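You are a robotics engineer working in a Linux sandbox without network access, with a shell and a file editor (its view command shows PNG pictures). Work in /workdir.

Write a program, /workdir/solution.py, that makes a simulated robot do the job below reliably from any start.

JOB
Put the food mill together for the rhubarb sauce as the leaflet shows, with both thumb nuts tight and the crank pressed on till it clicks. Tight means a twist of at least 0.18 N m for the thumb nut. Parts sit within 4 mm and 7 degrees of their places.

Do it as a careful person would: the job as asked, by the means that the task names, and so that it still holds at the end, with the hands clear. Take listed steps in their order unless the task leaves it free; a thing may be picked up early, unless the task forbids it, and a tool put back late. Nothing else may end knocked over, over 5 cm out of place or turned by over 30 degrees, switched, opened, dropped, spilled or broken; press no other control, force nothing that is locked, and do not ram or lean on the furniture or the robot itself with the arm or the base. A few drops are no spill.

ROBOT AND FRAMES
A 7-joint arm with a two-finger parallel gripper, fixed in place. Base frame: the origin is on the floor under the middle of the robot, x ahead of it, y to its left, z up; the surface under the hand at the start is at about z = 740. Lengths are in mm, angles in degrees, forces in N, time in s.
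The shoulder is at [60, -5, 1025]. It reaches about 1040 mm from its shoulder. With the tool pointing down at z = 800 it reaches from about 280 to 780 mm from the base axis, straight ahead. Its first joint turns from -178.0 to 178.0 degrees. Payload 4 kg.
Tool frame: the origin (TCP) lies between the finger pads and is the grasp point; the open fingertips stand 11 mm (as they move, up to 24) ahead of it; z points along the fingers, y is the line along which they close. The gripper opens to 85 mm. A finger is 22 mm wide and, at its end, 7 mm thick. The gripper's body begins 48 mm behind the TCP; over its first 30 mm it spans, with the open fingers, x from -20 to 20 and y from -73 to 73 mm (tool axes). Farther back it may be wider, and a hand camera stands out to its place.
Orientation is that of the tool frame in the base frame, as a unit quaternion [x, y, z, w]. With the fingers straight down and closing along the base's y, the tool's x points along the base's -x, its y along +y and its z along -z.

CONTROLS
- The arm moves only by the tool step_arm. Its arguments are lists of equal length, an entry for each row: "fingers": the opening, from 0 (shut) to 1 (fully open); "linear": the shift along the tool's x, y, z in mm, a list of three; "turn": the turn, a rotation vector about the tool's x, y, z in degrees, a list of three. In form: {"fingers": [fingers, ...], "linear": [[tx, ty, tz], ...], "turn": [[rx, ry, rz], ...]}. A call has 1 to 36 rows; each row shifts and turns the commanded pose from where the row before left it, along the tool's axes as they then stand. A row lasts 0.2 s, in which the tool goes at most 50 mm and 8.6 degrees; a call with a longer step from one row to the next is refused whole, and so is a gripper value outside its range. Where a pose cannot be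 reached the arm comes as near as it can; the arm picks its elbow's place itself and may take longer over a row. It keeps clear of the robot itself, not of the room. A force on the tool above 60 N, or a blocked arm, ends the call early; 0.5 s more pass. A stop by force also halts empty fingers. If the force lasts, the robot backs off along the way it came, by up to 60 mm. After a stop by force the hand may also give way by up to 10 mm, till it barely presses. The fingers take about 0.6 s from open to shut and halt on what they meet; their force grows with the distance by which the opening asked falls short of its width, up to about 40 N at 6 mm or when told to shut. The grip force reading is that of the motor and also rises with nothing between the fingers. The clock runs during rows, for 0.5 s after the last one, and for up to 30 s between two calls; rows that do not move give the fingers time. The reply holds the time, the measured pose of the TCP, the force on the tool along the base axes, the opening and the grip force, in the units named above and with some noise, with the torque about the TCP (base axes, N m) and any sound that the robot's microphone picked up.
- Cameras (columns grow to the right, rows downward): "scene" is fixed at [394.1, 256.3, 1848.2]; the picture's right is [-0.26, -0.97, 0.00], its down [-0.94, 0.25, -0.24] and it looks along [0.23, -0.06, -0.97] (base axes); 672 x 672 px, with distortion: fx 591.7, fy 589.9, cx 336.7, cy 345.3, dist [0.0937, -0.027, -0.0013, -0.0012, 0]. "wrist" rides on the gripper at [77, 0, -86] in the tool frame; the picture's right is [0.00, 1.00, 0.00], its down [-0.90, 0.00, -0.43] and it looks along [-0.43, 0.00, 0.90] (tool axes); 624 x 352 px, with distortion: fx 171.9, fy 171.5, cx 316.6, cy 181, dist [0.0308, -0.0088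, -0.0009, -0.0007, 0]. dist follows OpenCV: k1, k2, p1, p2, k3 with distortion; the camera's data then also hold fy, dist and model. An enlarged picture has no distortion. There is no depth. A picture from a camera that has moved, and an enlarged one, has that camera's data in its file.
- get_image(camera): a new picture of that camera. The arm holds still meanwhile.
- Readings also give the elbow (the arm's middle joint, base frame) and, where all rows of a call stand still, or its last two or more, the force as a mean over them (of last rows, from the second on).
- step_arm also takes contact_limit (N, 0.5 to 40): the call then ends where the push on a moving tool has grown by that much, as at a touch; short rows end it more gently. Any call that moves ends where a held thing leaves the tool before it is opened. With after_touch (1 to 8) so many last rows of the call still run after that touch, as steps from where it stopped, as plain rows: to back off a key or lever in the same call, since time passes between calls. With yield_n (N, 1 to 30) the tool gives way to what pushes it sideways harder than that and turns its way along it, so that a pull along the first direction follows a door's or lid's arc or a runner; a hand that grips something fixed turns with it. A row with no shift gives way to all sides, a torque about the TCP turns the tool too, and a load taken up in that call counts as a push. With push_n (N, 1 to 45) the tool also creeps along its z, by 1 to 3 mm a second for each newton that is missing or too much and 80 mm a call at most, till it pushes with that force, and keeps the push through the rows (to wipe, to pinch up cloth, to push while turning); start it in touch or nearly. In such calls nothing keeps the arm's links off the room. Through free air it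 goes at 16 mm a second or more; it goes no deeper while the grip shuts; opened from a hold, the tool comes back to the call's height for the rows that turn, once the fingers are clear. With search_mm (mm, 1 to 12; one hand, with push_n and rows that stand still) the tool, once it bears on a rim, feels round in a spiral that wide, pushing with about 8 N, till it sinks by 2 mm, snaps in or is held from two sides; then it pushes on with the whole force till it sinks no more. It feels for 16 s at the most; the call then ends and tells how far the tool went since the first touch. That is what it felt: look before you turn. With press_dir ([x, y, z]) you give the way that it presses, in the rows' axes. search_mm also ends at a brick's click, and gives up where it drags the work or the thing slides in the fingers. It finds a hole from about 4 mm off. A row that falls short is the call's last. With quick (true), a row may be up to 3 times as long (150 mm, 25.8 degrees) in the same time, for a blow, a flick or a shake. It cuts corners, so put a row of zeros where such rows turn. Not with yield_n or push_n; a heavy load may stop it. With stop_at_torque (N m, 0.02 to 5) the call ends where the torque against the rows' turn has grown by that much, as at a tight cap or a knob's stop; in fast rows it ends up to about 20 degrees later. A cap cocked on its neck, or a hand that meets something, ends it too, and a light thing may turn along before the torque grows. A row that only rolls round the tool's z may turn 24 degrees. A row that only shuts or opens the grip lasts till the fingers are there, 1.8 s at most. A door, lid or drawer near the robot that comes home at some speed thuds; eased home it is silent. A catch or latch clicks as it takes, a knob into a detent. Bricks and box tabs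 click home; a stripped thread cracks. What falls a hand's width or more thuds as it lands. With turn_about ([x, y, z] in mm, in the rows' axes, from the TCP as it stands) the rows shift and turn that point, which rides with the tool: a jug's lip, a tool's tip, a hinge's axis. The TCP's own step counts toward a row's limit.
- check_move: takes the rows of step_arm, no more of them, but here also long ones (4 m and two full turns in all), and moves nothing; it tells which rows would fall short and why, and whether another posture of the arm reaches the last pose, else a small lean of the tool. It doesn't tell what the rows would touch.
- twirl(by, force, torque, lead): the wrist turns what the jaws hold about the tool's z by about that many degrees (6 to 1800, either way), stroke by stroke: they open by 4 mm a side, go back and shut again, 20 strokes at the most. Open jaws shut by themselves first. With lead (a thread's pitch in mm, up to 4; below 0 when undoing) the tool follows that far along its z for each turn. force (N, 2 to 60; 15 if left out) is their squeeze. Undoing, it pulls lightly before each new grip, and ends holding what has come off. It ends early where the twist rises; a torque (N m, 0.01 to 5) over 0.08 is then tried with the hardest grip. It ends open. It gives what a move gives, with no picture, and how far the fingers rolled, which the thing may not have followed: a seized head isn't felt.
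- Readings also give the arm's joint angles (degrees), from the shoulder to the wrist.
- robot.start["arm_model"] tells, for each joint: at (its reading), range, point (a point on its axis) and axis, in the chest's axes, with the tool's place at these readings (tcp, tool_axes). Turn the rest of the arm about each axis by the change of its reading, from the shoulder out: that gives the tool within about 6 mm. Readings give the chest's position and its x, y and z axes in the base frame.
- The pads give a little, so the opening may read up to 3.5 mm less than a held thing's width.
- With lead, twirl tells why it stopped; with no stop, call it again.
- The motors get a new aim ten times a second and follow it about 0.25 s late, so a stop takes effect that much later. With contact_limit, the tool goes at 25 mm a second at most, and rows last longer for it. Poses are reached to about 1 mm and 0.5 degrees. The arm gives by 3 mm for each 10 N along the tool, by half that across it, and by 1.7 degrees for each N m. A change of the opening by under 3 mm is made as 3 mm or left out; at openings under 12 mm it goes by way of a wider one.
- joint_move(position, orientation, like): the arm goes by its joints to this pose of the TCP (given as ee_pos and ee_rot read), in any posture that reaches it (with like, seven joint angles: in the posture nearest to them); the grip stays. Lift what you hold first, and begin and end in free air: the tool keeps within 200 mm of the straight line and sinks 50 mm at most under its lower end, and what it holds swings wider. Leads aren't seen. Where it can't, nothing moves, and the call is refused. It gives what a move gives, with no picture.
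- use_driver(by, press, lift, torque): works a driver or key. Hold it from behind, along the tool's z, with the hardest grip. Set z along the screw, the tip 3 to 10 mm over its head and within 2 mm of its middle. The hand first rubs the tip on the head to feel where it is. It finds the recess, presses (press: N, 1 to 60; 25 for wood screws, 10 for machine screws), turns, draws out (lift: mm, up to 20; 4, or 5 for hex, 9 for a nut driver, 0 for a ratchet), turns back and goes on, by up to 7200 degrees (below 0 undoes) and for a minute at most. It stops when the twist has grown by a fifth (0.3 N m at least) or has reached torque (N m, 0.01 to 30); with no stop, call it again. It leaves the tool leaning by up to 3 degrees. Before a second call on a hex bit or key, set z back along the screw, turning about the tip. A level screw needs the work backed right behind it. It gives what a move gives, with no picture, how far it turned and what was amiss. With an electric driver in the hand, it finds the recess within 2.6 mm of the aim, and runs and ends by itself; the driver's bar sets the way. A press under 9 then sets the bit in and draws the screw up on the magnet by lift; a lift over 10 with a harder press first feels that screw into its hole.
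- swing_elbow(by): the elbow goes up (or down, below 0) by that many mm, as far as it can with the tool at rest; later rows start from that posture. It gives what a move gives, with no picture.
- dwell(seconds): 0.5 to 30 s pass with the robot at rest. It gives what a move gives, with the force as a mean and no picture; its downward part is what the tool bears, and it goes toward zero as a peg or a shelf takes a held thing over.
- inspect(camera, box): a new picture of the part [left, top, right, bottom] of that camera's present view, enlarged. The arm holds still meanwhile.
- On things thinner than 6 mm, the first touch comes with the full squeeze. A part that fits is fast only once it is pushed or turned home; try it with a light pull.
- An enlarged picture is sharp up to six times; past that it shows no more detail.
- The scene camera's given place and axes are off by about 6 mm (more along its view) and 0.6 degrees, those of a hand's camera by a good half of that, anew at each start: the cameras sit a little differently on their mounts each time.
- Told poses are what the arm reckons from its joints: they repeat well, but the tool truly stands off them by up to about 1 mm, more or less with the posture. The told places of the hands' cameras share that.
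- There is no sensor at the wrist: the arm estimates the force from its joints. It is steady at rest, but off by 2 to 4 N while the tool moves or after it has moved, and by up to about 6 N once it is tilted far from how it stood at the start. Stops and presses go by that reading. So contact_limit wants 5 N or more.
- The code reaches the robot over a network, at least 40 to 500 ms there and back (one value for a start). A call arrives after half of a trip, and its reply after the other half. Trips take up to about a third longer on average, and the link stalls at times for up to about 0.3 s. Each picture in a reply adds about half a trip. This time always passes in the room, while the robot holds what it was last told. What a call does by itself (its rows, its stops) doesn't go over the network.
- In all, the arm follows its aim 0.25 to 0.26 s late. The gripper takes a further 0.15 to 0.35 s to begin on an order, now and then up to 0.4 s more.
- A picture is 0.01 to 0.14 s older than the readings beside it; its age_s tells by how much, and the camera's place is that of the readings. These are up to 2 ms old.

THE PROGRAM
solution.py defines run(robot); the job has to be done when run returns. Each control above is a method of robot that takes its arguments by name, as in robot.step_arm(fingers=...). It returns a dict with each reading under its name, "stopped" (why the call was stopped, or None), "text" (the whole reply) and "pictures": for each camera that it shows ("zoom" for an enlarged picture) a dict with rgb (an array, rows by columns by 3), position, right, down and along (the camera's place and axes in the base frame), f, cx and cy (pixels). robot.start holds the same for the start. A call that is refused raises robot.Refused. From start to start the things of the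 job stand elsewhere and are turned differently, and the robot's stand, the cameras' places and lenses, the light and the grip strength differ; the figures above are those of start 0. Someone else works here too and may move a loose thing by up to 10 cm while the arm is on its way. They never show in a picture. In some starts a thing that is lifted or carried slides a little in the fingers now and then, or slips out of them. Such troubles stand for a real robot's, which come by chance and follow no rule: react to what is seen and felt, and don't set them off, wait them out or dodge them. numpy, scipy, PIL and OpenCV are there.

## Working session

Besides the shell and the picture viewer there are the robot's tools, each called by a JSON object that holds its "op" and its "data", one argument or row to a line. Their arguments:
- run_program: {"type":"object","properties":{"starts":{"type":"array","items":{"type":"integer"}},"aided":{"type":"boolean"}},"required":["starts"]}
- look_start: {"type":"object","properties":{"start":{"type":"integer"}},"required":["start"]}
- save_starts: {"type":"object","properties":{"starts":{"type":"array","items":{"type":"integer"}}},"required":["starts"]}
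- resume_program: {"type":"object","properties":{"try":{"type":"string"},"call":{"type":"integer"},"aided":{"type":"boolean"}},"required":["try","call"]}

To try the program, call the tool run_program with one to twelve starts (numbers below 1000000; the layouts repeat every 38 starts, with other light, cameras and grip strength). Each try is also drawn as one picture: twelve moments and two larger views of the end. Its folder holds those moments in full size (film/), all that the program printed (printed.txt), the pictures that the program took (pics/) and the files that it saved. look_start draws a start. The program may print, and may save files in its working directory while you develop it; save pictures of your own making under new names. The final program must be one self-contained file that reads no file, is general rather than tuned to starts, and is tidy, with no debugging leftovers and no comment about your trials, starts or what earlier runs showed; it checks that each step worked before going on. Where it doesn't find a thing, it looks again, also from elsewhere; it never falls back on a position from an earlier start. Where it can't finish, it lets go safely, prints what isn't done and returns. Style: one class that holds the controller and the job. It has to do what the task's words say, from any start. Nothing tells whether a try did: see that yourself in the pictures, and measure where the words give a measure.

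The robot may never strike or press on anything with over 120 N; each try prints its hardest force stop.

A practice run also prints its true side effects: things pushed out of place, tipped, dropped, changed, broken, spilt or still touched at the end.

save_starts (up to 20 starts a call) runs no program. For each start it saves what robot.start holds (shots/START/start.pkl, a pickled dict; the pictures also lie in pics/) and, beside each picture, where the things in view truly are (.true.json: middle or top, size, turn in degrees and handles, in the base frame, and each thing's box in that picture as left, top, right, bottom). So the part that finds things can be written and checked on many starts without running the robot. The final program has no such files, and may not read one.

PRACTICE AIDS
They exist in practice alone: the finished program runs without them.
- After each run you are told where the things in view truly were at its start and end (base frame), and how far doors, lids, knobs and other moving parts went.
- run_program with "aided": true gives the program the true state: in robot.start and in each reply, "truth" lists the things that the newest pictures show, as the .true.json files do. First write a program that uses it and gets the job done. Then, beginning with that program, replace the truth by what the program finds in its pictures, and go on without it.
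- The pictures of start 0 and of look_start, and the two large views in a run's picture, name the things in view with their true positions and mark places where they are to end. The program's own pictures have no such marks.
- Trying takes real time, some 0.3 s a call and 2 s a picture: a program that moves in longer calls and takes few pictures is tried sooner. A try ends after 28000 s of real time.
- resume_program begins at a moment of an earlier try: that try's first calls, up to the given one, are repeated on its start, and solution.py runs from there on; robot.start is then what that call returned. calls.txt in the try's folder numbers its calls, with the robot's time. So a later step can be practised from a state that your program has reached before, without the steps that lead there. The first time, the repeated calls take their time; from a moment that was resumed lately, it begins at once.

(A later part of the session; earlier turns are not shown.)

```bash
cd /workdir && cat src/d_vision.py src/e_grips.py
```

```text
# ---------------------------------------------------------------- fitting shapes to pictures

def project(view, points):
    p = apply(inv(view.T), points)
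    return view.f * p[..., :2] / np.maximum(p[..., 2:], 1.0) + view.centre


def rays(view, pixels):
    xy = (np.asarray(pixels, float) - view.centre) / view.f
    return unit(np.concatenate([xy, np.ones_like(xy[..., :1])], -1)) @ view.T[:3, :3].T


def on_level(view, pixels, z):
    ray = rays(view, pixels)
    return view.T[:3, 3] + ray * (z - view.T[2, 3]) / np.minimum(ray[..., 2:], -1e-3)


def in_picture(view, pixels, margin=3):
    return ((pixels >= margin) & (pixels < np.array(view.rgb.shape[1::-1]) - margin - 1)).all(-1)


def pixel_size(view, point):
    return max(apply(inv(view.T), point)[2], 20.0) / view.f


def sample(image, pixels):
    return cv2.remap(image, pixels.astype(np.float32), None, cv2.INTER_LINEAR)


def edge_field(rgb, tint=None, blur=0.8):
    """For each pixel the edge's strength times the cosine and the sine of twice its direction."""
    layers = tint(rgb) if tint else np.log(rgb.astype(np.float32) + 25)
    layers = cv2.GaussianBlur(layers, (0, 0), blur)
    gx, gy = (np.atleast_3d(cv2.Scharr(layers, -1, *d, scale=1 / 32)) for d in ((1, 0), (0, 1)))
    field = np.dstack([(gx * gx - gy * gy).sum(2), (2 * gx * gy).sum(2)])
    return field / np.sqrt(np.linalg.norm(field, axis=2, keepdims=True) + 1e-12)


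def edge_response(field, twice):
    """The strength of the edges that run in the direction whose double angle is given."""
    size = np.hypot(field[..., 0], field[..., 1]) + 1e-9
    agreement = np.maximum((field[..., 0] * np.cos(twice) + field[..., 1] * np.sin(twice)) / size, 0)
    return size * agreement ** 3


def outline_in(view, shape, T, others=()):
    """The shape's visible contour: its points, their pixels and the normals in the picture."""
    points, tangents = contours(shape, T, view.T[:3, 3], others)
    pixels = project(view, apply(T, points))
    along = unit(project(view, apply(T, points + 0.1 * tangents)) - pixels)
    return points, pixels, along[:, ::-1] * [1, -1]


def match_edges(view, kind, T, reach):
    """Pairs the contour with edges up to reach away: points, normals of the edges' planes of sight,
    and for each point how well an edge right at it bears it out."""
    points, pixels, normals = outline_in(view, kind.shape, T, view.others)
    keep = in_picture(view, pixels)
    points, pixels, normals = points[keep], pixels[keep], normals[keep]
    if len(points) < 6:
        return np.zeros((0, 3)), np.zeros((0, 3)), np.zeros(0), np.zeros(0)
    if kind.tint not in view.fields:
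        view.fields[kind.tint] = edge_field(view.rgb, kind.tint)
    span = max(reach / pixel_size(view, apply(T, points.mean(0))), 1.6)
    step = 0.5 if span < 6 else 1.0
    offsets = np.arange(-np.ceil(span + 1), np.ceil(span + 1) + 0.01, step)
    along = normals[:, ::-1] * [1, -1]
    across = pixels[:, None] + offsets[:, None] * normals[:, None]
    field = sum(sample(view.fields[kind.tint], across + s * along[:, None]) for s in (-1.5, 0, 1.5)) / 3
    strength = edge_response(field, 2 * np.arctan2(normals[:, 1:], normals[:, :1]))
    left, middle, right = strength[:, :-2], strength[:, 1:-1], strength[:, 2:]
    peak = (middle >= left) & (middle > right)
    merit = peak * middle / (middle + 0.08) * np.exp(-1.5 * (offsets[1:-1] / span) ** 2)
    best = np.arange(len(points)), merit.argmax(1)
    bend = np.minimum(left[best] - 2 * middle[best] + right[best], -1e-6)
    offset = offsets[1:-1][best[1]] + step * np.clip((left[best] - right[best]) / (2 * bend), -0.5, 0.5)
    weight = peak[best] * middle[best] ** 2 / (middle[best] ** 2 + 0.022 ** 2)
    hit = pixels + offset[:, None] * normals
    planes = unit(np.cross(rays(view, hit), rays(view, hit + along)))
    return points, planes, weight, weight * np.exp(-(offset / span) ** 4)


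def fit(kind, T, views, slack=(20,) * 6, reaches=(3, 2, 1.2, 0.8), prior=None, axes=None):
    """Moves the pose T till the shape's contour lies on the views' edges.  slack tells how far it
    may stray from prior, along and about the frame axes.  Gives the pose and the share that fits."""
    prior = T if prior is None else prior
    axes = pose(apply(prior, kind.middle)) if axes is None else axes
    stiffness = 1 / np.square(np.r_[slack, np.repeat([v.doubt for v in views], 3)])
    state = np.zeros(len(stiffness))
    D = inv(axes) @ T @ inv(prior) @ axes
    state[:6] = np.r_[D[:3, 3], rotvec(D)]
    shifts = state[6:].reshape(-1, 3)
    for reach in reaches:
        pairs = [match_edges(v, kind, shifted(T, s), reach) for v, s in zip(views, shifts)]
        for width in (reach, 0.6 * reach, 0.4 * reach, 0.4 * reach):
            A, b = np.diag(stiffness), -stiffness * state
            for i, (points, planes, weight, _) in enumerate(pairs):
                points = apply(T, points)
                error = ((points + shifts[i] - views[i].T[:3, 3]) * planes).sum(1)
                J = np.zeros((len(points), len(state)))
                J[:, :3] = planes @ axes[:3, :3]
                J[:, 3:6] = np.radians(np.cross(points - apply(axes, state[:3]), planes) @ axes[:3, :3])
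                J[:, 6 + 3 * i:9 + 3 * i] = planes
                w = weight / (1 + (error / width) ** 2) ** 2 / 0.4 ** 2
                A += J.T @ (J * w[:, None])
                b -= J.T @ (w * error)
            state += np.linalg.solve(A, b)
            T = axes @ pose(state[:3], state[3:6]) @ inv(axes) @ prior
    support = np.concatenate([match_edges(v, kind, shifted(T, s), kind.blur)[3] for v, s in zip(views, shifts)])
    return T, float(support.sum() / max(len(support), 25))


def distinct(kind, fits, count, apart=(3, 10)):
    """The best of the (pose, share) pairs, leaving out those that repeat a better one."""
    kept = []
    for T, share in sorted(fits, key=lambda pair: -pair[1]):
        if len(kept) < count and all(max(np.divide(mismatch(kind, T, other), apart)) > 1 for other, _ in kept):
            kept.append((T, share))
    return kept


def mismatch(kind, A, B):
    """The distance and the angle between two poses of a part, its symmetry allowed for."""
    D = inv(B) @ A
    tilt = min(tilt_of(D), 180 - tilt_of(D)) if kind is LEG or kind is SPRING else tilt_of(D)
    twist = wrap(bearing(with_axis(D, Z)[:3, 0]), kind.period) if kind.period else 0
    return norm(apply(D, kind.middle) - kind.middle), float(np.hypot(tilt, twist))


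def shrunk(view, image, scale):
    """A smaller copy of the view with this image, and maps of its edges in twelve directions."""
    image = cv2.resize(image, None, fx=scale, fy=scale, interpolation=cv2.INTER_AREA)
    field = edge_field(image, np.float32 if image.ndim == 2 else None)
    maps = (edge_response(field, np.float32(np.pi * k / 6)) for k in range(12))
    maps = [cv2.GaussianBlur(cv2.dilate(np.uint8(255 * m / (m + 0.05)), np.ones((3, 3))), (0, 0), 0.9) for m in maps]
    return Record(T=view.T, f=view.f * scale, centre=(view.centre + 0.5) * scale - 0.5, rgb=image, maps=np.array(maps))


def stencil(view, kind, T, count):
    """Up to count points of the contour: where they are, their pixels and the edge map that each belongs in."""
    points, pixels, normals = (a[::len(a) // count + 1] for a in outline_in(view, kind.shape, T))
    return apply(T, points), pixels, np.round(np.arctan2(normals[:, 1], normals[:, 0]) * 12 / np.pi).astype(int) % 12


def slide(kind, view, poses, n):
    """Slides the contour in each pose by up to n pixels over the edge maps; gives the best (pose, score) of each."""
    windows = sliding_window_view(np.pad(view.maps, ((0, 0), (n, n), (n, n))), (2 * n + 1,) * 2, (1, 2))
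    trials = []
    for T in poses:
        _, pixels, bins = stencil(view, kind, T, 160)
        keep = in_picture(view, pixels, 0)
        u, v = np.round(pixels[keep]).astype(int).T
        score = windows[bins[keep], v, u].sum(0, dtype=np.uint16)
        row, column = np.unravel_index(score.argmax(), score.shape)
        point = apply(T, kind.middle)
        middle = on_level(view, project(view, point) + [column - n, row - n], point[2])
        trials.append((shifted(T, middle - point), score.max() / 255 / (len(pixels) + 8)))
    return trials


def recognise(kind, view, point, turns, window):
    """Tries the part in each of the turns within window of the point; gives the best (pose, share) pairs."""
    grain = 0.35 + kind.radius / 110
    small = shrunk(view, kind.tint(view.rgb) if kind.tint else view.rgb, pixel_size(view, point) / grain)
    trials = slide(kind, small, [shifted(turn @ pose(-kind.middle), point) for turn in turns], int(window / grain))
    slack = (5, 5, 2) + ((8, 8, 8) if max(map(tilt_of, turns)) > 1 else (0.3, 0.3, 8))
    best = sorted(trials, key=lambda pair: -pair[1])[:80]
    return distinct(kind, [fit(kind, T, [view], slack) for T, _ in distinct(kind, best, 10)], 5)


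def sieve_holes(view, T):
    """The pixels of the sieve's holes in a view, and where they lie on the disc if its pose is T."""
    per_mm = 1 / pixel_size(view, T[:3, 3])
    grey = np.log(view.rgb.astype(np.float32).mean(2) + 15)
    depth = cv2.morphologyEx(grey, cv2.MORPH_BLACKHAT, np.ones((int(3.6 * per_mm) | 1,) * 2))
    dark = depth > np.maximum(0.25, 0.55 * cv2.dilate(depth, np.ones((int(3 * per_mm) | 1,) * 2)))
    _, _, stats, pixels = cv2.connectedComponentsWithStats(dark.astype(np.uint8))
    local = Record(T=inv(T) @ view.T, f=view.f, centre=view.centre)
    area = stats[:, 4] / (np.pi * (1.2 * per_mm) ** 2 * unit(local.T[:3, 3])[2])
    places = on_level(local, pixels, 3)[:, :2]
    keep = (area > 0.4) & (area < 1.5) & (np.linalg.norm(places, axis=1) < 40)
    return pixels[keep], places[keep]


def calibrate(views, T):
    """A correction for each camera's mount, from views of the sieve disc near T and the pose that each shows."""
    sightings = []
    for view, P in views:
        P = fit(DISC, with_axis(pose(P[:3, 3], rotvec(T)), P[:3, 2]), [view], (5, 5, 10, 3, 3, 0.01))[0]
        pixels, places = sieve_holes(view, P)
        if len(places) < 100:
            continue
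        tree = cKDTree(places)
        yaws = np.arange(0, 360, 0.5) if not sightings else sightings[0].yaw + np.arange(-3, 3, 0.25)
        yaw = max(yaws, key=lambda a: np.exp(-tree.query(apply(spin(a), SIEVE_HOLES)[:, :2])[0] ** 2).sum())
        holes = expected = apply(spin(yaw), SIEVE_HOLES)[:, :2]
        for limit in (1.5, 1.0, 0.5, 0.3):
            miss, index = tree.query(expected)
            near = miss < limit
            if near.sum() < 0.7 * len(places):
                break
            expected = cv2.perspectiveTransform(holes[None], cv2.findHomography(holes[near], places[index[near]])[0])[0]
        else:
            sightings.append(Record(view=view, yaw=yaw, holes=SIEVE_HOLES[near], pixels=pixels[index[near]]))
    if sum(s.view.camera == "wrist" for s in sightings) < 5:
        return None

    def unpack(x):
        disc, wrist, scene = (pose(*part) for part in x[:18].reshape(3, 2, 3))
        return T @ spin(sightings[0].yaw) @ disc, {"wrist": wrist, "scene": scene}

    def errors(x):
        disc, mounts = unpack(x)
        out = [x[6:18] / np.repeat([4, 0.4, 7, 0.6], 3), x[18:] / 0.25]
        for s, shift in zip(sightings, x[18:].reshape(-1, 3)):
            eye = Record(T=s.view.T @ mounts[s.view.camera], f=s.view.f, centre=s.view.centre)
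            out.append(((project(eye, apply(disc, s.holes) + shift) - s.pixels) / 0.4).ravel())
        return np.concatenate(out)

    result = least_squares(errors, np.zeros(18 + 3 * len(sightings)))
    return unpack(result.x)[1] if np.abs(result.x[18:]).max() < 1.2 and result.fun.std() < 2 else None


# ---------------------------------------------------------------- how parts rest and how they are held

def leanings(most, step):
    """Turns that spread the z axis evenly up to most from the upright."""
    return [spin(tilt, heading(a)) for tilt in np.arange(0, most + 1, step)
            for a in 360 * spread(360 * np.sin(np.radians(tilt)), step)]


def rest_turns(kind):
    """The ways in which a part may lie on the table, on a board or across a board's edge."""
    if kind is CRANK:
        return [spin(yaw) @ spin(pitch, Y) @ spin(roll, X) for yaw in range(0, 360, 8) for pitch in (-10, 0, 10)
                for roll in (0, -20, 20, -60, 60, -80, 80, -100, 100)]
    if kind is PADDLE:
        return [lean @ spin(yaw) for lean in leanings(36, 6) for yaw in range(0, 180, 12)]
    if kind is NUT:
        return leanings(180, 12)
    if kind is SPRING:
        return leanings(90, 10)
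    if kind is LEG:
        return [pose()] + [spin(90, heading(a)) for a in range(0, 180, 4)]
    if kind is DISC:
        return leanings(16, 4)
    return [spin(yaw) for yaw in np.arange(0, kind.period or 1, 2)]


def like_poses(kind, T):
    """T and, for a part whose two ends are alike, T turned over."""
    over = T @ pose(kind.middle, 180 * X) @ pose(-kind.middle)
    return [T, over] if kind.name in ("leg", "spring", "bridge") else [T]


def resting(kind, spot, turn):
    """The pose in which the part, so turned, rests with its middle over the spot."""
    T = turn @ pose(-kind.middle)
    return shifted(T, spot - apply(T, kind.shape.cloud)[:, 2].min() * Z)


def grip(at, width, azimuth, pitch, bite, cost=0.0, wall=0.0):
    """A hold on the point at of a part, the fingertips going bite beyond it.  The fingers close across
    azimuth; the tool is pitched about that line and, on a sloping wall, laid along it."""
    G = spin(azimuth) @ spin(180 + wall, X) @ spin(pitch, Y) @ pose((bite - fingertip(width)) * Z)
    return Record(G=shifted(G, at), width=width, pitch=pitch, bite=bite, cost=cost + 0.5 * abs(pitch))


def rim_grips(radius, z, wall, width, bite, bearings):
    return [grip(radius * heading(a) + z * Z, width, a - side * 90, pitch, bite, abs(pitch), -side * wall)
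            for a in bearings for side in (1, -1) for pitch in (0, -10, 10, -20, 20)]


def stem_grips(at, width, bites, most_pitch, azimuths=range(0, 360, 10)):
    return [grip(at, width, a, pitch, bite, 6 * rank) for a in azimuths
            for pitch in range(-most_pitch, most_pitch + 1, 5) for rank, bite in enumerate(bites)]


def fitting_grips(kind):
    """The holds with which a part can go into the mill."""
    if kind is BOWL:
        return rim_grips(48.1, 36, 12.2, 4, 11, range(0, 360, 10))
    if kind is PAN:
        return rim_grips(59.3, 43.5, 24, 3, 14, [a for a in range(0, 360, 5) if 30 <= a % 180 <= 150])
    if kind is BRIDGE:
        return stem_grips(3.4 * Z, 22, (7, 5), 25, (0, 180))
    if kind is CRANK:
        return stem_grips(10 * Z, 22, (7, 4), 25, [a + b for a in (0, 180) for b in (0, -20, 20, -40, 40)])
    height, width, bites, pitch = {"leg": (72, 14, (12, 6), 30), "sieve disc": (14, 12, (9, 7, 5), 25),
                                   "paddle": (78, 12, (12,), 30), "spring": (13, 18, (8, 5), 25),
                                   "thumb nut": (10, 25, (6, 4), 20)}[kind.name]
    return stem_grips(height * Z, width, bites, pitch)


def righting_grips(kind):
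    """The holds with which a part can be stood up, or laid where it is easier to take."""
    if kind is CRANK:
        return stem_grips([44, 0, 24], 21.5, (7, 5, 3), 90, [a + b for a in (90, 270) for b in range(-40, 41, 10)])
    sizes = {"thumb nut": (10, 25, (5, 3, 1), 135), "spring": (14, 18, (6, 3, 0), 90),
             "leg": (65, 14, (5, 2, -1), 90), "paddle": (60, 12, (8, 4), 90)}
    if kind.name not in sizes:
        return fitting_grips(kind)
    height, width, bites, pitch = sizes[kind.name]
    return stem_grips(height * Z, width, bites, pitch)


def twists_of(kind):
    """The angles through which the hand must be able to turn a part once it is in place."""
    return (0, 40, 80, 120) if kind is NUT else (0,)


def lean_cost(T):
    return np.degrees(np.arccos(np.clip(-T[2, 2], -1, 1))) ** 2 / 60
```

```bash
cd /workdir && cat src/f_find.py dev/tail.py
```

```text
# ---------------------------------------------------------------- finding things on the table

WORK_AREA = np.array([[240, -480, BOARD], [1080, 750, BOARD]])
TABLE_MIDDLE, TABLE_REACH = np.array([190, 250, 0]), np.array([405, 600, 50])  # from the parts board


def reproject(tiles, T, points, grain):
    """The tiles of one camera, joined as a camera in the same place with the pose T would see the points,
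    at grain mm a pixel."""
    view = Record(**vars(tiles[0]) | dict(T=T, f=apply(inv(T), points)[:, 2].mean() / grain, centre=0, fields={}))
    pixels = project(view, points)
    view.centre, size = -pixels.min(0), np.ptp(pixels, axis=0).astype(int)
    view.rgb = np.zeros((size[1], size[0], 3), np.uint8)
    for tile in tiles:
        A, B = (np.array([[v.f, 0, v.centre[0]], [0, v.f, v.centre[1]], Z]) @ v.T[:3, :3].T for v in (view, tile))
        cv2.warpPerspective(tile.rgb, A @ np.linalg.inv(B), size, view.rgb, borderMode=cv2.BORDER_TRANSPARENT)
    return view


def plan_view(tiles):
    """The work area as from straight above, at 1.2 mm a pixel; open marks what is not yet accounted for."""
    view = reproject(tiles, frame(tiles[0].T[:3, 3], -X, -Z), WORK_AREA, 0.6)
    plan = shrunk(view, view.rgb, 0.5)
    unseen = cv2.erode(np.uint8(plan.rgb.max(2) == 0), dot(5))
    plan.open = 1 - cv2.dilate(unseen, dot(17))
    return plan


def close_view(tiles, point, radius):
    eye = tiles[0].T
    T = frame(eye[:3, 3], eye[:3, 1], point - eye[:3, 3])
    diagonal = radius * (T[:3, 0] + T[:3, 1])
    return reproject(tiles, T, [point - diagonal, point + diagonal], 0.3 + radius / 800)


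def sweep(kind, plan, turns, level, size):
    """Tries the thing in these turns all over the plan; gives the best (pose, score) in each square of that size."""
    steps, limit = np.arange(-size / 2, size / 2, 2.0), np.array(plan.rgb.shape[1::-1])[:, None] - 1
    maps = np.int16((plan.maps - 0.6 * plan.maps.mean(0, dtype=np.float32)) * plan.open)
    low, high = np.sort(on_level(plan, [[0, 0], limit[:, 0]], level), axis=0)[:, :2]
    trials = []
    for x, y in itertools.product(*[np.arange(a + size / 2, b + size / 2, size) for a, b in zip(low, high)]):
        for turn in turns:
            T = shifted(turn, [x, y, level])
            points, pixels, bins = stencil(plan, kind, T, 90)
            moves = (plan.f / (plan.T[2, 3] - points[:, 2]))[:, None, None] * steps
            index = np.clip(np.round(pixels[..., None] - moves), 0, limit).astype(int)
            score = sum(maps[k, v, u[-1]:u[0] + 1][:, u - u[-1]] for k, (u, v) in zip(bins, index))
            row, column = np.unravel_index(score.argmax(), score.shape)
            trials.append((shifted(T, [steps[row], steps[column], 0]), score.max() / (len(bins) + 8)))
    return trials


def blobs(kind, plan, count):
    """Where the plan has patches that look most like this small part, and how much so, up to 1."""
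    r, g, b = colours = log_colours(plan.rgb)
    if kind is SPRING:
        likeness = goldness(plan.rgb, 7)
    elif kind is NUT:
        ground = log_colours(cv2.medianBlur(plan.rgb, 61))
        duller = np.clip(ground.std(0) - colours.std(0), 0, 0.1) * 10
        likeness = cv2.morphologyEx(duller * np.clip((ground - colours).mean(0) + 0.3, 0.2, 1), cv2.MORPH_CLOSE, dot(5))
        likeness = cv2.morphologyEx(cv2.morphologyEx(likeness * plan.open, cv2.MORPH_OPEN, dot(7)),
                                    cv2.MORPH_TOPHAT, dot(35))
    else:
        likeness = np.clip(np.minimum(r - g, r - 2 * g + b) - 0.35, 0, 0.3) / 0.3
    likeness, found = cv2.GaussianBlur(likeness * plan.open, (0, 0), 20 if kind is PADDLE else 5), []
    while len(found) < count and likeness.max() > 0.03:
        _, value, _, pixel = cv2.minMaxLoc(likeness)
        found.append((on_level(plan, pixel, BOARD + 9), value))
        cv2.circle(likeness, pixel, int(kind.radius * 0.7) + 8, 0, -1)
    return found


def leads(kind, plan, count, boards):
    """Where to look closer for things of this kind: (middle, turns to try, leeway, merit) each."""
    if kind.name in ("paddle", "crank", "spring", "thumb nut"):
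        for point, likeness in blobs(kind, plan, 2 * count + 1):
            yield point + (kind is PADDLE) * 33 * Z, rest_turns(kind), 6 + kind.radius / 2, min(likeness, 0.4)
        return
    for pan_board in boards if kind is LEG else ():
        for holder in HOLDERS:
            yield apply(pan_board.T, holder + LEG.middle), [pose()], 4, 0.1
    yaws = {"leaflet": range(-30, 31, 2), "parts board": range(-14, 15, 2), "bridge": range(0, 180, 4)}.get(kind.name)
    level = TABLE if kind.radius > 150 or kind is STAND else BOARD + 7 * (kind is BRIDGE)
    searches = [sweep(kind, plan, [spin(yaw) for yaw in yaws or [0]], level, 50 if kind is LEG else 310)]
    if kind is LEG:
        searches.append(sweep(kind, plan, [spin(yaw) @ spin(90, Y) for yaw in range(0, 180, 6)], BOARD + 3, 310))
    for trials in searches:
        for T, _ in distinct(kind, trials, count + 2, (25, 360)):
            turns = [spin(a) @ pose(turn=rotvec(T)) for a in range(-3, 4)]
            yield apply(T, kind.middle), turns if yaws or kind is LEG else rest_turns(kind), 10, 0


def candidates(kind, tiles, plan, count, boards):
    """Things in the pictures that may be of this kind."""
    found = []
    for point, turns, window, merit in leads(kind, plan, count, boards):
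        view = close_view(tiles, point, kind.radius + window + 8)
        fits = recognise(kind, view, point, turns, window)
        T, share = fits[0]
        if share > 0.4 and all(mismatch(kind, T, other.T)[0] > 12 + kind.radius / 3 for other in found):
            found.append(Record(kind=kind, T=T, merit=share + merit, sure=share > 0.68, views=[view], fitted=False))
        if sum(thing.sure for thing in found) >= count and kind is not NUT:
            break
    return found


def strike_out(plan, points, radius):
    for pixel in np.round(project(plan, points)).astype(int).tolist():
        cv2.circle(plan.open, pixel, radius, 0, -1)


# ======== dev harness
import pickle,time,os,sys
np.set_printoptions(suppress=True,precision=2,linewidth=200)
KINDS={k.name:k for k in (STAND,BOWL,LEG,PAN,DISC,PADDLE,SPRING,BRIDGE,NUT,CRANK,PARTS_BOARD,PAN_BOARD,LEAFLET)}
T0=time.time()
say=print
LOG=open('log.txt','w',buffering=1)
def print(*a):
    say(*a,file=LOG)
    if str(a[0]).startswith(('Setback','Not done','The food')): say(SPY[0].n,str(a[0])[:90])
def P6(T): return np.r_[T[:3,3],rotvec(T)]
SPY=[]
class Spy:
    def __init__(s,r): s.r=r; s.n=0; s.start=r.start; s.Refused=r.Refused; s.truth=[]; s.known=[]; s.see(r.start); SPY.append(s)
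    def see(s,o):
        if not o.get('truth'): return
        s.truth=o['truth']
        for t in s.truth:
            if all(k['name']!=t['name'] or norm(np.subtract(k['centre'],t['centre']))>6 for k in s.known):
                if s.n and norm(np.subtract(t['centre'],s.pos))>75: print(f'  ~{s.n} truth new',t['name'],t['centre'],t['yaw'],t['tilt'])
                s.known.append(t)
    def __getattr__(s,name):
        def f(**k):
            fr=sys._getframe(1)
            while fr.f_code.co_name in('follow','glide','swing'): fr=fr.f_back
            try: o=getattr(s.r,name)(**k)
            except s.Refused as e: print('  #REFUSED',name,e,np.round(k.get('like',0))); raise
            s.n+=1; s.pos=o.get('ee_pos',vars(s).get('pos',[0,0,0]))
            if name=='inspect': s.see(o)
            if name not in('inspect','dwell','get_image','check_move') or 'heard' in o['text']:
                ex=[l[:70] for l in o['text'].split('\n') if not l.startswith(('clock','ee_','contact_f','ft_t','width','gripper_f','joint','elbow','chest','mean f'))]
                print(f"  #{s.n} {fr.f_code.co_name} t{o.get('clock',0):.0f} p{o.get('ee_pos')} F{o.get('contact_force')} w{o.get('width')} g{o.get('gripper_force')} q{[round(a) for a in o.get('joint angles',[])]}".replace(', ',','),*[f'{a[:4]}={b}' for a,b in k.items() if not isinstance(b,list)],*ex)
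            return o
        return f
_fit=fit
FITS=[]
def fit(kind,T,views,*a,**k):
    r=_fit(kind,T,views,*a,**k)
    if sys._getframe(1).f_code.co_name!='recognise': FITS.append((kind,T,views,r)); del FITS[:-30]
    return r
def draw(v,kind,T):
    im=v.rgb[:,:,::-1].copy(); _,px,_=outline_in(v,kind.shape,T,v.others)
    for u in px: cv2.circle(im,(int(u[0]*8),int(u[1]*8)),5,(0,255,0),-1,cv2.LINE_AA,3)
    return im
def packed(v): return Record(**vars(v)|dict(fields={},rgb=cv2.imencode('.png',v.rgb)[1],others=[(solid(o.cones,o.boxes),P) for o,P in v.others]))
_calibrate=calibrate
def calibrate(views,T):
    pickle.dump(([(packed(v),P) for v,P in views],T),open(f'v/{SPY[0].n:04d}_cal.pkl','wb'))
    r=_calibrate(views,T); print('@ cal',r and {k:P6(v) for k,v in r.items()}); return r
class Dev(FoodMill):
    def __init__(s,robot,state=None):
        os.makedirs('v',exist_ok=True)
        if state: s.robot=Spy(robot); s.reply=robot.start; s.load_state('/workdir/runs/'+state)
        else: super().__init__(Spy(robot))
    def true(s,kind,T):
        tr=[t for t in s.robot.truth if t['name'].endswith(kind.name)]
        if not tr: return ''
        c=apply(T,kind.middle+(9*Y if kind is PAN else 0)); t=min(tr,key=lambda t:norm(c-t['centre']))
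        return f" err {(c-t['centre']).round(1)} ttilt {t['tilt']} tyaw {t['yaw']:.0f}"
    def report(s,tag,last=False):
        if not FITS: return
        kind,T0_,views,(T,share)=FITS[-1] if last else max(FITS,key=lambda f:f[3][1])
        print(f'@{s.robot.n} {tag} {kind.name} share {share:.2f} at',apply(T,kind.middle).round(1),f'tilt {tilt_of(T):.1f} yaw {bearing(T[:3,0]):.1f} moved',np.round(mismatch(kind,T,FITS[0][1]),1),s.true(kind,T))
        for i,v in enumerate(views[:2]): cv2.imwrite(f'v/{s.robot.n:04d}_{tag}_{kind.name.split()[-1]}{i}.jpg',draw(v,kind,T))
        pickle.dump((kind.name,FITS[0][1],T,s.tool,[packed(v) for v in views],s.robot.truth),open(f'v/{s.robot.n:04d}_{tag}.pkl','wb'))
    def save(s,tag):
        d={k:v for k,v in vars(s).items() if k not in('robot','things','held')}
        d['things']=[Record(**vars(t)|dict(kind=t.kind.name,views=[],step=[i for i,x in enumerate(STEPS) if x is getattr(t,'step',0)])) for t in s.things]; d['held']=[i for i,t in enumerate(s.things) if t is s.held]; d['refuted']=[]
        pickle.dump(d,open(f'state_{s.robot.n}.pkl','wb')); print(f'== {tag} call {s.robot.n} rt {time.time()-T0:.0f} cpu {time.process_time():.0f}')
    def load_state(s,f):
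        d=pickle.load(open(f,'rb')); vars(s).update(d); s.robot.n=int(f.split('_')[-1][:-4]); s.robot.pos=s.reply['ee_pos']
        for t in s.things: t.kind=KINDS[t.kind]; t.step=STEPS[t.step[0]] if t.step else None
        s.held=s.things[d['held'][0]] if d['held'] else None
    def do_step(s,step):
        s.save('begin %d %s'%([x is step for x in STEPS].index(True),step.kind.name)); super().do_step(step)
    def tiles(s,camera):
        t=list(super().tiles(camera)); pickle.dump([packed(v) for v in t],open(f'v/{s.robot.n:04d}_tiles.pkl','wb')); return t
    def survey(s,*a):
        super().survey(*a); FITS.clear()
        print(f'@{s.robot.n} survey',*[f"{t.kind.name.split()[-1]} {t.merit:.2f} {apply(t.T,t.kind.middle)[:2].round().astype(int)} t{tilt_of(t.T):.0f};" for t in s.things if not t.fitted or t.kind is STAND])
    def rise(s):
        if sys._getframe(1).f_code.co_name=='take': s.report('pre',True); FITS.clear()
        super().rise()
    def stroke(s,axis,angle,squeeze,*a):
        r=super().stroke(axis,angle,squeeze,*a); tr=''
        if r>.06 and s.robot.truth:
            s.robot.inspect(camera='wrist',box=[200,100,420,300]); tr=[(t['centre'][2],t['yaw']) for t in s.robot.truth if 'bridge' in t['name'] or 'nut' in t['name'] and norm(axis-t['centre'])<30]
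        print(f'@{s.robot.n} stroke {angle} {squeeze} took {r:.2f}',tr); return r
def _wrap(name,last):
    def f(s,*a,**k):
        FITS.clear()
        try: return getattr(FoodMill,name)(s,*a,**k)
        finally:
            s.report(name.replace('check_',''),last); FITS.clear()
            if name=='check_hold' and s.held: print('   in hand vs plan',P6(pose(-14*Z)@s.in_hand@s.held.grip.G@pose(14*Z)),'pitch',s.held.grip.pitch,'bite',s.held.grip.bite,f'lean {180-tilt_of(s.tool):.0f}')
    setattr(Dev,name,f)
for _n,_l in (('measure',0),('check_hold',0),('check_mill',0),('take',1)): _wrap(_n,_l)
def run(robot):
    if not RESUME: return Dev(robot).assemble()
    m=Dev(robot,RESUME[0])
    for st in STEPS[RESUME[1]:RESUME[2]]:
        if not m.persist(m.do_step,st): break
```

```bash
cd /workdir && sed -n 1,420p src/g_mill.py
```

```text
# ---------------------------------------------------------------- the controller and the job

class FoodMill:
    """Finds the parts, plans holds and paths, and assembles the mill.  A step that goes wrong raises
    RuntimeError; it is then begun anew from what the cameras show."""

    def __init__(self, robot):
        self.robot, self.reply = robot, robot.start
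        self.aim, self.asked_opening = self.tool, 85.0
        self.lenses = robot.start["pictures"]
        self.wrist_mount = inv(self.tool) @ self.camera_pose(self.lenses["wrist"])
        self.corrections = {"wrist": np.eye(4), "scene": np.eye(4)}
        self.things, self.refuted = [], []
        self.held, self.in_hand = None, None
        self.wall, self.clicked = -320.0, False

    # ------------------------------------------------------------ what stands where

    def fitted(self, kind):
        return [t for t in self.things if t.kind is kind and t.fitted]

    def loose(self, kind):
        return [t for t in self.things if t.kind is kind and not t.fitted and t is not self.held]

    def forget(self, *things):
        self.things = [t for t in self.things if all(t is not other for other in things)]

    @property
    def mill(self):
        """The part by which the whole mill is best seen."""
        return (self.fitted(PAN) or self.fitted(STAND))[0]

    def move_mill(self, D):
        for thing in self.things:
            if thing.fitted:
                thing.T = D @ thing.T

    def places(self, step):
        """The poses that the step's part may take; in a far mill the bridge must point somewhat at the robot."""
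        base = self.fitted(step.base)[0].T
        if step.kind is not PAN and step.base is not STAND:
            base = pose(base[:3, 3], rotvec(self.mill.T))
        poses, span = [base @ pose(step.at, yaw * Z) for yaw in step.yaws], (base[:3, 3] - SHOULDER) * [1, 1, 0]
        return [T for T in poses if step.kind is not PAN or norm(span) < 665 or abs(T[:3, 0] @ unit(span)) > 0.3]

    # ------------------------------------------------------------ moving

    @property
    def tool(self):
        return pose(self.reply["ee_pos"], Rotation.from_quat(self.reply["ee_rot"]).as_rotvec(degrees=True))

    @property
    def opening(self):
        return float(np.clip(self.reply["width"], 0, 85))

    def note(self, reply, aim):
        """Takes in the reply to a move that was to end at aim; tells why it stopped early, if it did."""
        self.reply = reply
        self.clicked |= any(sound in str(reply.get("heard")) for sound in ("snap", "click"))
        self.aim = self.tool if reply["stopped"] or aim is None else aim
        return reply["stopped"]

    def follow(self, poses, **options):
        """One row for each pose."""
        for first in range(0, len(poses), 36):
            chunk = poses[first:first + 36]
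            steps = [inv(A) @ B for A, B in zip([self.aim] + chunk, chunk)]
            stopped = self.note(self.robot.step_arm(
                fingers=[self.asked_opening / 85] * len(steps), linear=[D[:3, 3].round(4).tolist() for D in steps],
                turn=[rotvec(D).round(4).tolist() for D in steps], **options), chunk[-1])
            if stopped:
                return stopped
        return None

    def glide(self, goal, speed=100.0, **options):
        """Goes straight to the goal at speed mm a second."""
        D = inv(self.aim) @ goal
        n = int(max(norm(D[:3, 3]) / (0.2 * speed), norm(rotvec(D)) / 8)) + 1
        return self.follow([between(self.aim, goal, (i + 1) / n) for i in range(n)], **options)

    def set_fingers(self, opening):
        self.asked_opening = float(opening)
        self.follow([self.aim] * 2)

    def obstacles(self, without=None):
        clouds = [apply(t.T, t.kind.shape.cloud) for t in self.things if t is not without and t is not self.held]
        return cKDTree(np.concatenate(clouds + [np.zeros((1, 3))]))

    def load(self):
        return apply(self.in_hand, self.held.kind.shape.cloud[::3]) if self.held else None

    def clearance(self, T, opening, obstacles, load=None):
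        """The least gap, up to 25, between the room and the hand at T with the points load in it."""
        gripper = hand(round(opening))
        corners = apply(T, np.r_[gripper.cloud, CAMERA_BOX.cloud])
        gap = min(25, corners[:, 2].min() - TABLE, corners[:, 1].min() - self.wall, wrist_of(T)[1] - 70 - self.wall)
        points = apply(inv(T), obstacles.data)
        points = points[(np.abs(points - [30, 0, -130]) < [95, 100, 180]).all(1)]
        gap = min(gap, box_gap(np.r_[gripper.boxes, CAMERA_BOX.boxes], points))
        if load is not None:
            points = apply(T, load)
            gap = min(gap, points[:, 2].min() - TABLE, obstacles.query(points, distance_upper_bound=25)[0].min())
        return gap

    @staticmethod
    def raised(T, level):
        """T lifted to the level, and drawn in toward the shoulder as far as that takes."""
        T = shifted(T, max(level - T[2, 3], 0) * Z)
        for _ in range(40):
            span = wrist_of(T) - SHOULDER
            if posture(T) is not None or norm(span[:2]) < 300:
                break
            T = shifted(T, -8 * unit(span * [1, 1, 0]))
        return T

    def route(self, goal):
        """Poses that lead to the goal through free air when the joints go evenly from one to the next."""
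        obstacles, load = self.obstacles(), self.load()
        ends = [(T[:3, 3], self.clearance(T, self.opening, obstacles, load)) for T in (self.tool, goal)]

        def free(A, qa, B, qb):
            offset = A[:3, 3] - tool_at(qa)[:3, 3]
            for s in spread(max(np.abs(qb - qa).max() * 3, norm(B[:3, 3] - A[:3, 3])), 14):
                T = shifted(tool_at(qa + s * (qb - qa)), (1 - s) * offset)
                need = min(22, *[gap - 3 + 0.15 * norm(T[:3, 3] - at) for at, gap in ends])
                if self.clearance(T, self.opening, obstacles, load) < need:
                    return False
            return True

        for level in (0, 880, 940, 1000, 1060, 1120, 1180):
            path = [self.raised(T, level) for T in (self.tool, goal) if T[2, 3] < level - 10] + [goal]
            stops = [(self.tool, np.array(self.reply["joint angles"]))] + [(T, posture(T)) for T in path]
            if all(q is not None for _, q in stops) and all(free(*a, *b) for a, b in zip(stops, stops[1:])):
                return path
        raise RuntimeError("no free way for the hand")

    def swing(self, T, q):
        """Goes by the joints to the pose T in the posture q, in halves if the robot will not do it in one."""
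        now = np.array(self.reply["joint angles"])
        try:
            stopped = self.note(self.robot.joint_move(
                position=T[:3, 3].tolist(), orientation=Rotation.from_matrix(T[:3, :3]).as_quat().tolist(),
                like=q.tolist()), T)
        except self.robot.Refused:
            if np.abs(q - now).max() < 25:
                stopped = self.glide(T, contact_limit=15)
            else:
                self.swing(tool_at((now + q) / 2), (now + q) / 2)
                stopped = self.swing(T, q) if np.abs(now - self.reply["joint angles"]).max() > 8 else "the arm is stuck"
        if stopped or norm(T[:3, 3] - self.tool[:3, 3]) > 10:
            raise RuntimeError(stopped or "the hand did not get there")

    def travel(self, goal):
        for T in self.route(goal):
            self.swing(T, posture(T))
        self.note(self.robot.dwell(seconds=0.5), self.aim)

    def rise(self):
        """Takes the hand straight up till it and its load are in free air."""
        obstacles, load = self.obstacles(), self.load()
        poses = []
        for height in range(8, 130, 8):
            poses.append(self.raised(self.aim, self.aim[2, 3] + height) if height > 16 else shifted(self.aim, height * Z))
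            if height > 30 and self.clearance(poses[-1], self.opening, obstacles, load) > 16:
                break
        if stopped := self.follow(poses):
            raise RuntimeError(stopped)

    def park(self):
        """Takes the arm out of the scene camera's way."""
        self.travel(pose([40, 340, 1060], 95 * Z) @ spin(180, X))

    # ------------------------------------------------------------ looking

    @staticmethod
    def camera_pose(picture):
        return frame(picture["position"], picture["down"], picture["along"])

    def eye(self, camera, tool=None):
        told = (self.camera_pose(self.lenses[camera]) if camera == "scene"
                else (self.tool if tool is None else tool) @ self.wrist_mount)
        return told @ self.corrections[camera]

    def enlarge(self, camera, low, high):
        picture = self.robot.inspect(camera=camera, box=[int(v) for v in (*low, *high)])["pictures"]["zoom"]
        return Record(rgb=picture["rgb"], T=self.camera_pose(picture) @ self.corrections[camera], f=picture["f"],
                      centre=np.array([picture["cx"], picture["cy"]]), camera=camera, fields={},
                      doubt=0.25 if camera == "wrist" else 1.5, others=[(hand(round(self.opening)), self.tool)])

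    def zoom(self, camera, points, margin):
        """An enlarged view of the points with a margin round them."""
        lens = self.lenses[camera]
        local = apply(inv(self.eye(camera)), np.reshape(points, (-1, 3)))
        flat = np.clip(local / np.maximum(local[:, 2:], 20), -2, 2) * [1, 1, 0] + Z
        matrix = np.array([[lens["f"], 0, lens["cx"]], [0, lens.get("fy", lens["f"]), lens["cy"]], Z])
        pixels = cv2.projectPoints(flat, 0 * Z, 0 * Z, matrix, np.array(lens.get("dist", [0] * 5), float))[0][:, 0]
        pad, size = margin * lens["f"] / max(local[:, 2].mean(), 20), lens["rgb"].shape[1::-1]
        low, high = np.clip(pixels.min(0) - pad, 0, size), np.clip(pixels.max(0) + pad, 0, size)
        if (high - low).min() < 8:
            raise RuntimeError(f"the {camera} camera cannot see there")
        return self.enlarge(camera, low, high)

    def tiles(self, camera):
        """Enlarged views that together cover what the camera sees of the work area."""
        lens = self.lenses[camera]
        size = np.array(lens["rgb"].shape[1::-1])
        whole = Record(T=self.eye(camera), f=lens["f"], centre=np.array([lens["cx"], lens["cy"]]))
        for cell in itertools.product(range(4), repeat=2):
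            low, high = (np.clip(np.add(cell, k) * size / 4 + 4 * k - 2, 0, size) for k in (0, 1))
            ground = on_level(whole, list(itertools.product(*zip(low, high))), BOARD)
            if (ground.max(0) > WORK_AREA[0] - 1).all() and (ground.min(0) < WORK_AREA[1] + 1).all():
                yield self.enlarge(camera, low, high)

    def find(self, kind, count, tiles, plan):
        """The likeliest things of this kind in the pictures; a place that has misled before counts for less."""
        def merit(thing):
            return thing.merit - 0.2 * sum(t.kind is kind and mismatch(kind, t.T, thing.T)[0] < 15 for t in self.refuted)

        return sorted(candidates(kind, tiles, plan, count, self.loose(PAN_BOARD)), key=merit, reverse=True)[:count]

    def find_setting(self, tiles, plan):
        """Finds the leaflet, the two boards, the wall beside them, and the stand."""
        for leaflet in self.find(LEAFLET, 1, tiles, plan):
            self.forget(*self.loose(LEAFLET))
            self.things.append(leaflet)
            strike_out(plan, apply(leaflet.T, LEAFLET.shape.cloud), 14)
        boards = sorted(self.find(PARTS_BOARD, 2, tiles, plan), key=lambda t: t.T[1, 3])
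        if len(boards) == 2 and boards[1].T[1, 3] - boards[0].T[1, 3] > 400:
            self.forget(*self.loose(PARTS_BOARD), *self.loose(PAN_BOARD))
            for thing, kind in zip(boards, (PARTS_BOARD, PAN_BOARD)):
                level = pose([*thing.T[:2, 3], TABLE], rotvec(thing.T) * Z)
                thing.kind, thing.T = kind, fit(kind, level, thing.views, (5, 5, 0.01, 0.001, 0.001, 2))[0]
            self.things += boards
            self.wall = boards[0].T[1, 3] - 300
        for seen in self.find(STAND, 1, tiles, plan):
            if not self.fitted(STAND):
                seen.fitted = True
                self.things.append(seen)
            old = self.fitted(STAND)[0].T
            new = pose([*seen.T[:2, 3], old[2, 3]], rotvec(old)) @ spin(wrap(rotvec(inv(old) @ seen.T)[2], 120))
            if seen.sure and max(mismatch(STAND, new, old)) > 4:
                self.move_mill(new @ inv(old))

    def survey(self, camera="scene", only=None):
        """Looks over the table for all the things that are not yet in the mill, or for one kind only."""
        if camera == "scene":
            self.park()
        tiles = list(self.tiles(camera))
        plan = plan_view(tiles)
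        if only is None:
            self.find_setting(tiles, plan)
        ground = on_level(plan, np.argwhere(plan.open[::5, ::5])[:, ::-1] * 5, BOARD)
        covered = hidden(hand(round(self.opening)), *(apply(inv(self.tool), p) for p in (ground, plan.T[:3, 3])))
        for parts_board in self.loose(PARTS_BOARD):
            covered |= (np.abs(ground - parts_board.T[:3, 3] - TABLE_MIDDLE) > TABLE_REACH).any(1)
        strike_out(plan, ground[covered], 4)
        for thing in self.things:
            if thing.fitted or thing.kind is LEAFLET or only and thing.kind is not only and thing.kind.radius < 150:
                strike_out(plan, apply(thing.T, thing.kind.shape.cloud), 14 if thing.kind is LEAFLET else 5)
        for kind, count in INVENTORY:
            old = self.loose(kind)
            count += len(old) - sum(t.kind is kind for t in self.things)
            if count and (only or kind) is kind:
                found = self.find(kind, count, tiles, plan)
                found += [t for t in old if all(mismatch(kind, t.T, new.T)[0] > 35 for new in found)]
                self.forget(*old)
                for thing in found[:count]:
                    self.things.append(thing)
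                    strike_out(plan, apply(thing.T, kind.shape.cloud), 4)

    def spot(self, kind):
        """A loose part of this kind; if none is known it is sought with the scene camera, then with the hand's."""
        if not self.loose(kind):
            self.survey()
        for x, y in ((430, 420), (600, 330), (600, -20), (430, -20)):
            if not self.loose(kind):
                self.travel(pose([x, y, 1060], -12 * Y) @ spin(180, Y))
                self.survey("wrist", kind)
        if not self.loose(kind):
            raise RuntimeError(f"the {kind.name} is nowhere to be seen")
        return self.loose(kind)[0]

    def screens(self, part, eye, tool):
        """The things that may stand between the eye and the part, with their poses."""
        middle, out = apply(part.T, part.kind.middle), []
        for thing in self.things:
            T = tool @ self.in_hand if thing is self.held else thing.T
            aside = norm(np.cross(apply(T, thing.kind.middle) - middle, unit(eye - middle)))
            if thing is not part and thing.kind.radius < 150 and aside < thing.kind.radius + part.kind.radius:
                out.append((thing.kind.shape, T))
        return out

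    def view_of(self, part, camera="wrist", margin=12):
        least = (45 if camera == "scene" else 30) - part.kind.radius
        view = self.zoom(camera, apply(part.T, part.kind.shape.cloud[::5]), max(margin, least))
        view.others += self.screens(part, view.T[:3, 3], self.tool)
        return view

    def outlook(self, part, earlier):
        """A pose of the hand that shows much of the part, from another side than the earlier views."""
        kind, obstacles, load = part.kind, self.obstacles(), self.load()
        middle = apply(part.T, kind.middle)
        base = pose(middle, bearing(middle - SHOULDER) * Z)
        ahead, options = 85 + 0.9 * kind.radius + (2 * self.held.kind.radius if self.held else 0), []
        for lean, roll, aside in itertools.product((0, 15, 30, 45), range(-135, 136, 45), (-0.4, 0, 0.4)):
            T = base @ spin(-lean, Y) @ spin(roll) @ spin(180, X) @ pose([-45 - 50 * bool(self.held), aside * ahead, -ahead])
            q = posture(T)
            if q is not None:
                sight = self.eye("wrist", T)[:3, 3] - middle
                apart = min([angle_between(sight, v.T[:3, 3] - middle) for v in earlier], default=35)
                options.append((0.5 * lean + np.abs(q - self.reply["joint angles"]).max() / 8 + 3 * max(32 - apart, 0)
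                                + abs(angle_between(sight, Z) - 20), T))
        best = (np.inf, None)
        for cost, T in sorted(options, key=lambda option: option[0]):
            if cost < best[0] and self.clearance(T, self.opening, obstacles, load) > 20:
                eye = self.eye("wrist", T)[:3, 3]
                seen = len(contours(kind.shape, part.T, eye, self.screens(part, eye, T))[0])
                cost += 100 * (1 - seen / len(contours(kind.shape, part.T, eye)[0]))
                best = min(best, (cost, T), key=lambda option: option[0])
        if best[1] is None:
            raise RuntimeError(f"no place from which to look at the {kind.name}")
        return best[1]

    def measure(self, part, slack=(10,) * 6, search=False):
        """The part's pose from two views of the hand's camera, or None if it is not there.  With search,
        every way in which it may lie is tried."""
        kind, views = part.kind, []
        for _ in range(2):
            self.travel(self.outlook(part, views))
            views.append(self.view_of(part))
        part.views = views

        def best_of(guesses):
            return max((fit(kind, T, views, slack, reaches) for T in guesses
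                        for reaches in ((6, 5, 4, 3, 2, 1.2, 0.8), (2, 1.5, 1, 0.8))), key=lambda pair: pair[1])

        T, share = best_of([part.T])
        if search and (share < 0.75 or kind.radius < 20):
            middle = apply(part.T, kind.middle)
            T, share = best_of([T] + [guess for view in views
                                      for guess, _ in recognise(kind, view, middle, rest_turns(kind), 12)])
        if tilt_of(T) < (7 if kind.radius < 20 else 1.5):
            T = with_axis(T @ pose(kind.middle), Z) @ pose(-kind.middle)
        return T if share > 0.52 else None

    def locate(self, kind):
        for _ in range(3):
            part = self.spot(kind)
            T = self.measure(part, search=True)
            if T is not None:
                part.T = T
                return part
            self.forget(part)
            self.refuted.append(part)
            self.survey()
        raise RuntimeError(f"the {kind.name} is not where it seems to be")

    def locate_mill(self):
        for _ in range(3):
            T = self.measure(self.mill, (10, 10, 1, 0.02, 0.02, 5), True) if self.fitted(STAND) else None
            if T is not None:
                turn = wrap(rotvec(inv(self.mill.T) @ T)[2], self.mill.kind.period)
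                return self.move_mill(with_axis(pose(T[:3, 3], rotvec(self.mill.T)), Z) @ spin(turn) @ inv(self.mill.T))
            self.survey()
        raise RuntimeError("the stand is nowhere to be seen")

    def calibrate_cameras(self):
        """Works out how the cameras sit on their mounts, with the sieve's holes as the target."""
        self.survey()
        disc = self.spot(DISC)
        sightings, obstacles = [(self.view_of(disc, "scene"), disc.T)], self.obstacles()
        for roll, lean, at in ((135, 0, (20, 0, 200)), (70, 30, (40, 0, 130)), (45, 0, (20, 30, 100)),
                               (-45, 0, (20, 0, 90)), (-70, 30, (40, 0, 130)), (-135, 0, (20, -50, 160))):
            middle = apply(disc.T, DISC.middle)
            poses = [pose(middle, bearing(middle - SHOULDER) * Z) @ spin(-lean - more, Y) @ spin(roll) @ spin(180, X)
                     @ pose(-back * Z - at) for back in (0, 40) for more in (0, -10, 10, 20, 30)]
            poses = [T for T in poses if posture(T) is not None and self.clearance(T, self.opening, obstacles) > 24]
            if poses:
                self.travel(poses[0])
                leeway = 45 if len(sightings) == 1 else 20
                view = self.view_of(disc, margin=leeway)
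                T = recognise(DISC, view, middle, [pose(turn=rotvec(disc.T))], leeway)[0][0]
                if len(sightings) == 1:
                    offset = (T - disc.T)[:3, 3] * [1, 1, 0]
                    for thing in self.things:
                        thing.T = shifted(thing.T, offset)
                    obstacles = self.obstacles()
                sightings.append((view, T))
        corrections = calibrate(sightings, disc.T)
        if corrections is None:
            raise RuntimeError("the views of the sieve disc do not agree")
        self.corrections = corrections

    def check_mill(self):
        """Looks from where the hand is whether the mill still stands where it stood."""
        view = self.view_of(self.mill)
        view.doubt = 0.01
        T, share = max((fit(self.mill.kind, self.mill.T, [view], (5, 5, 0.01, 0.001, 0.001, 3), reaches)
                        for reaches in ((5, 3, 2, 1.2, 0.8), (1.5, 1, 0.8))), key=lambda pair: pair[1])
        if share > 0.45:
            self.move_mill(T @ inv(self.mill.T))
        return share > 0.45

    def holding(self):
        return self.opening > max(self.held.grip.width - 7, 1.0)

    def check_hold(self):
        """Makes sure that the part is in the fingers, and measures how it sits there."""
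        part, kind = self.held, self.held.kind
        if not self.holding():
            raise RuntimeError(f"the {kind.name} is not in the fingers")
        part.T = self.tool @ self.in_hand
        view, pads = self.view_of(part), self.tool @ pose(14 * Z)
        view.doubt = 0.01
        if kind is BOWL or kind is PAN:
            slack = (0.1, 1, 2, 4, 6, 3)
        else:
            slack = (0.03, 0.05, 2, 0.2, 0.3 if kind.radius < 20 else 6, 1)
```

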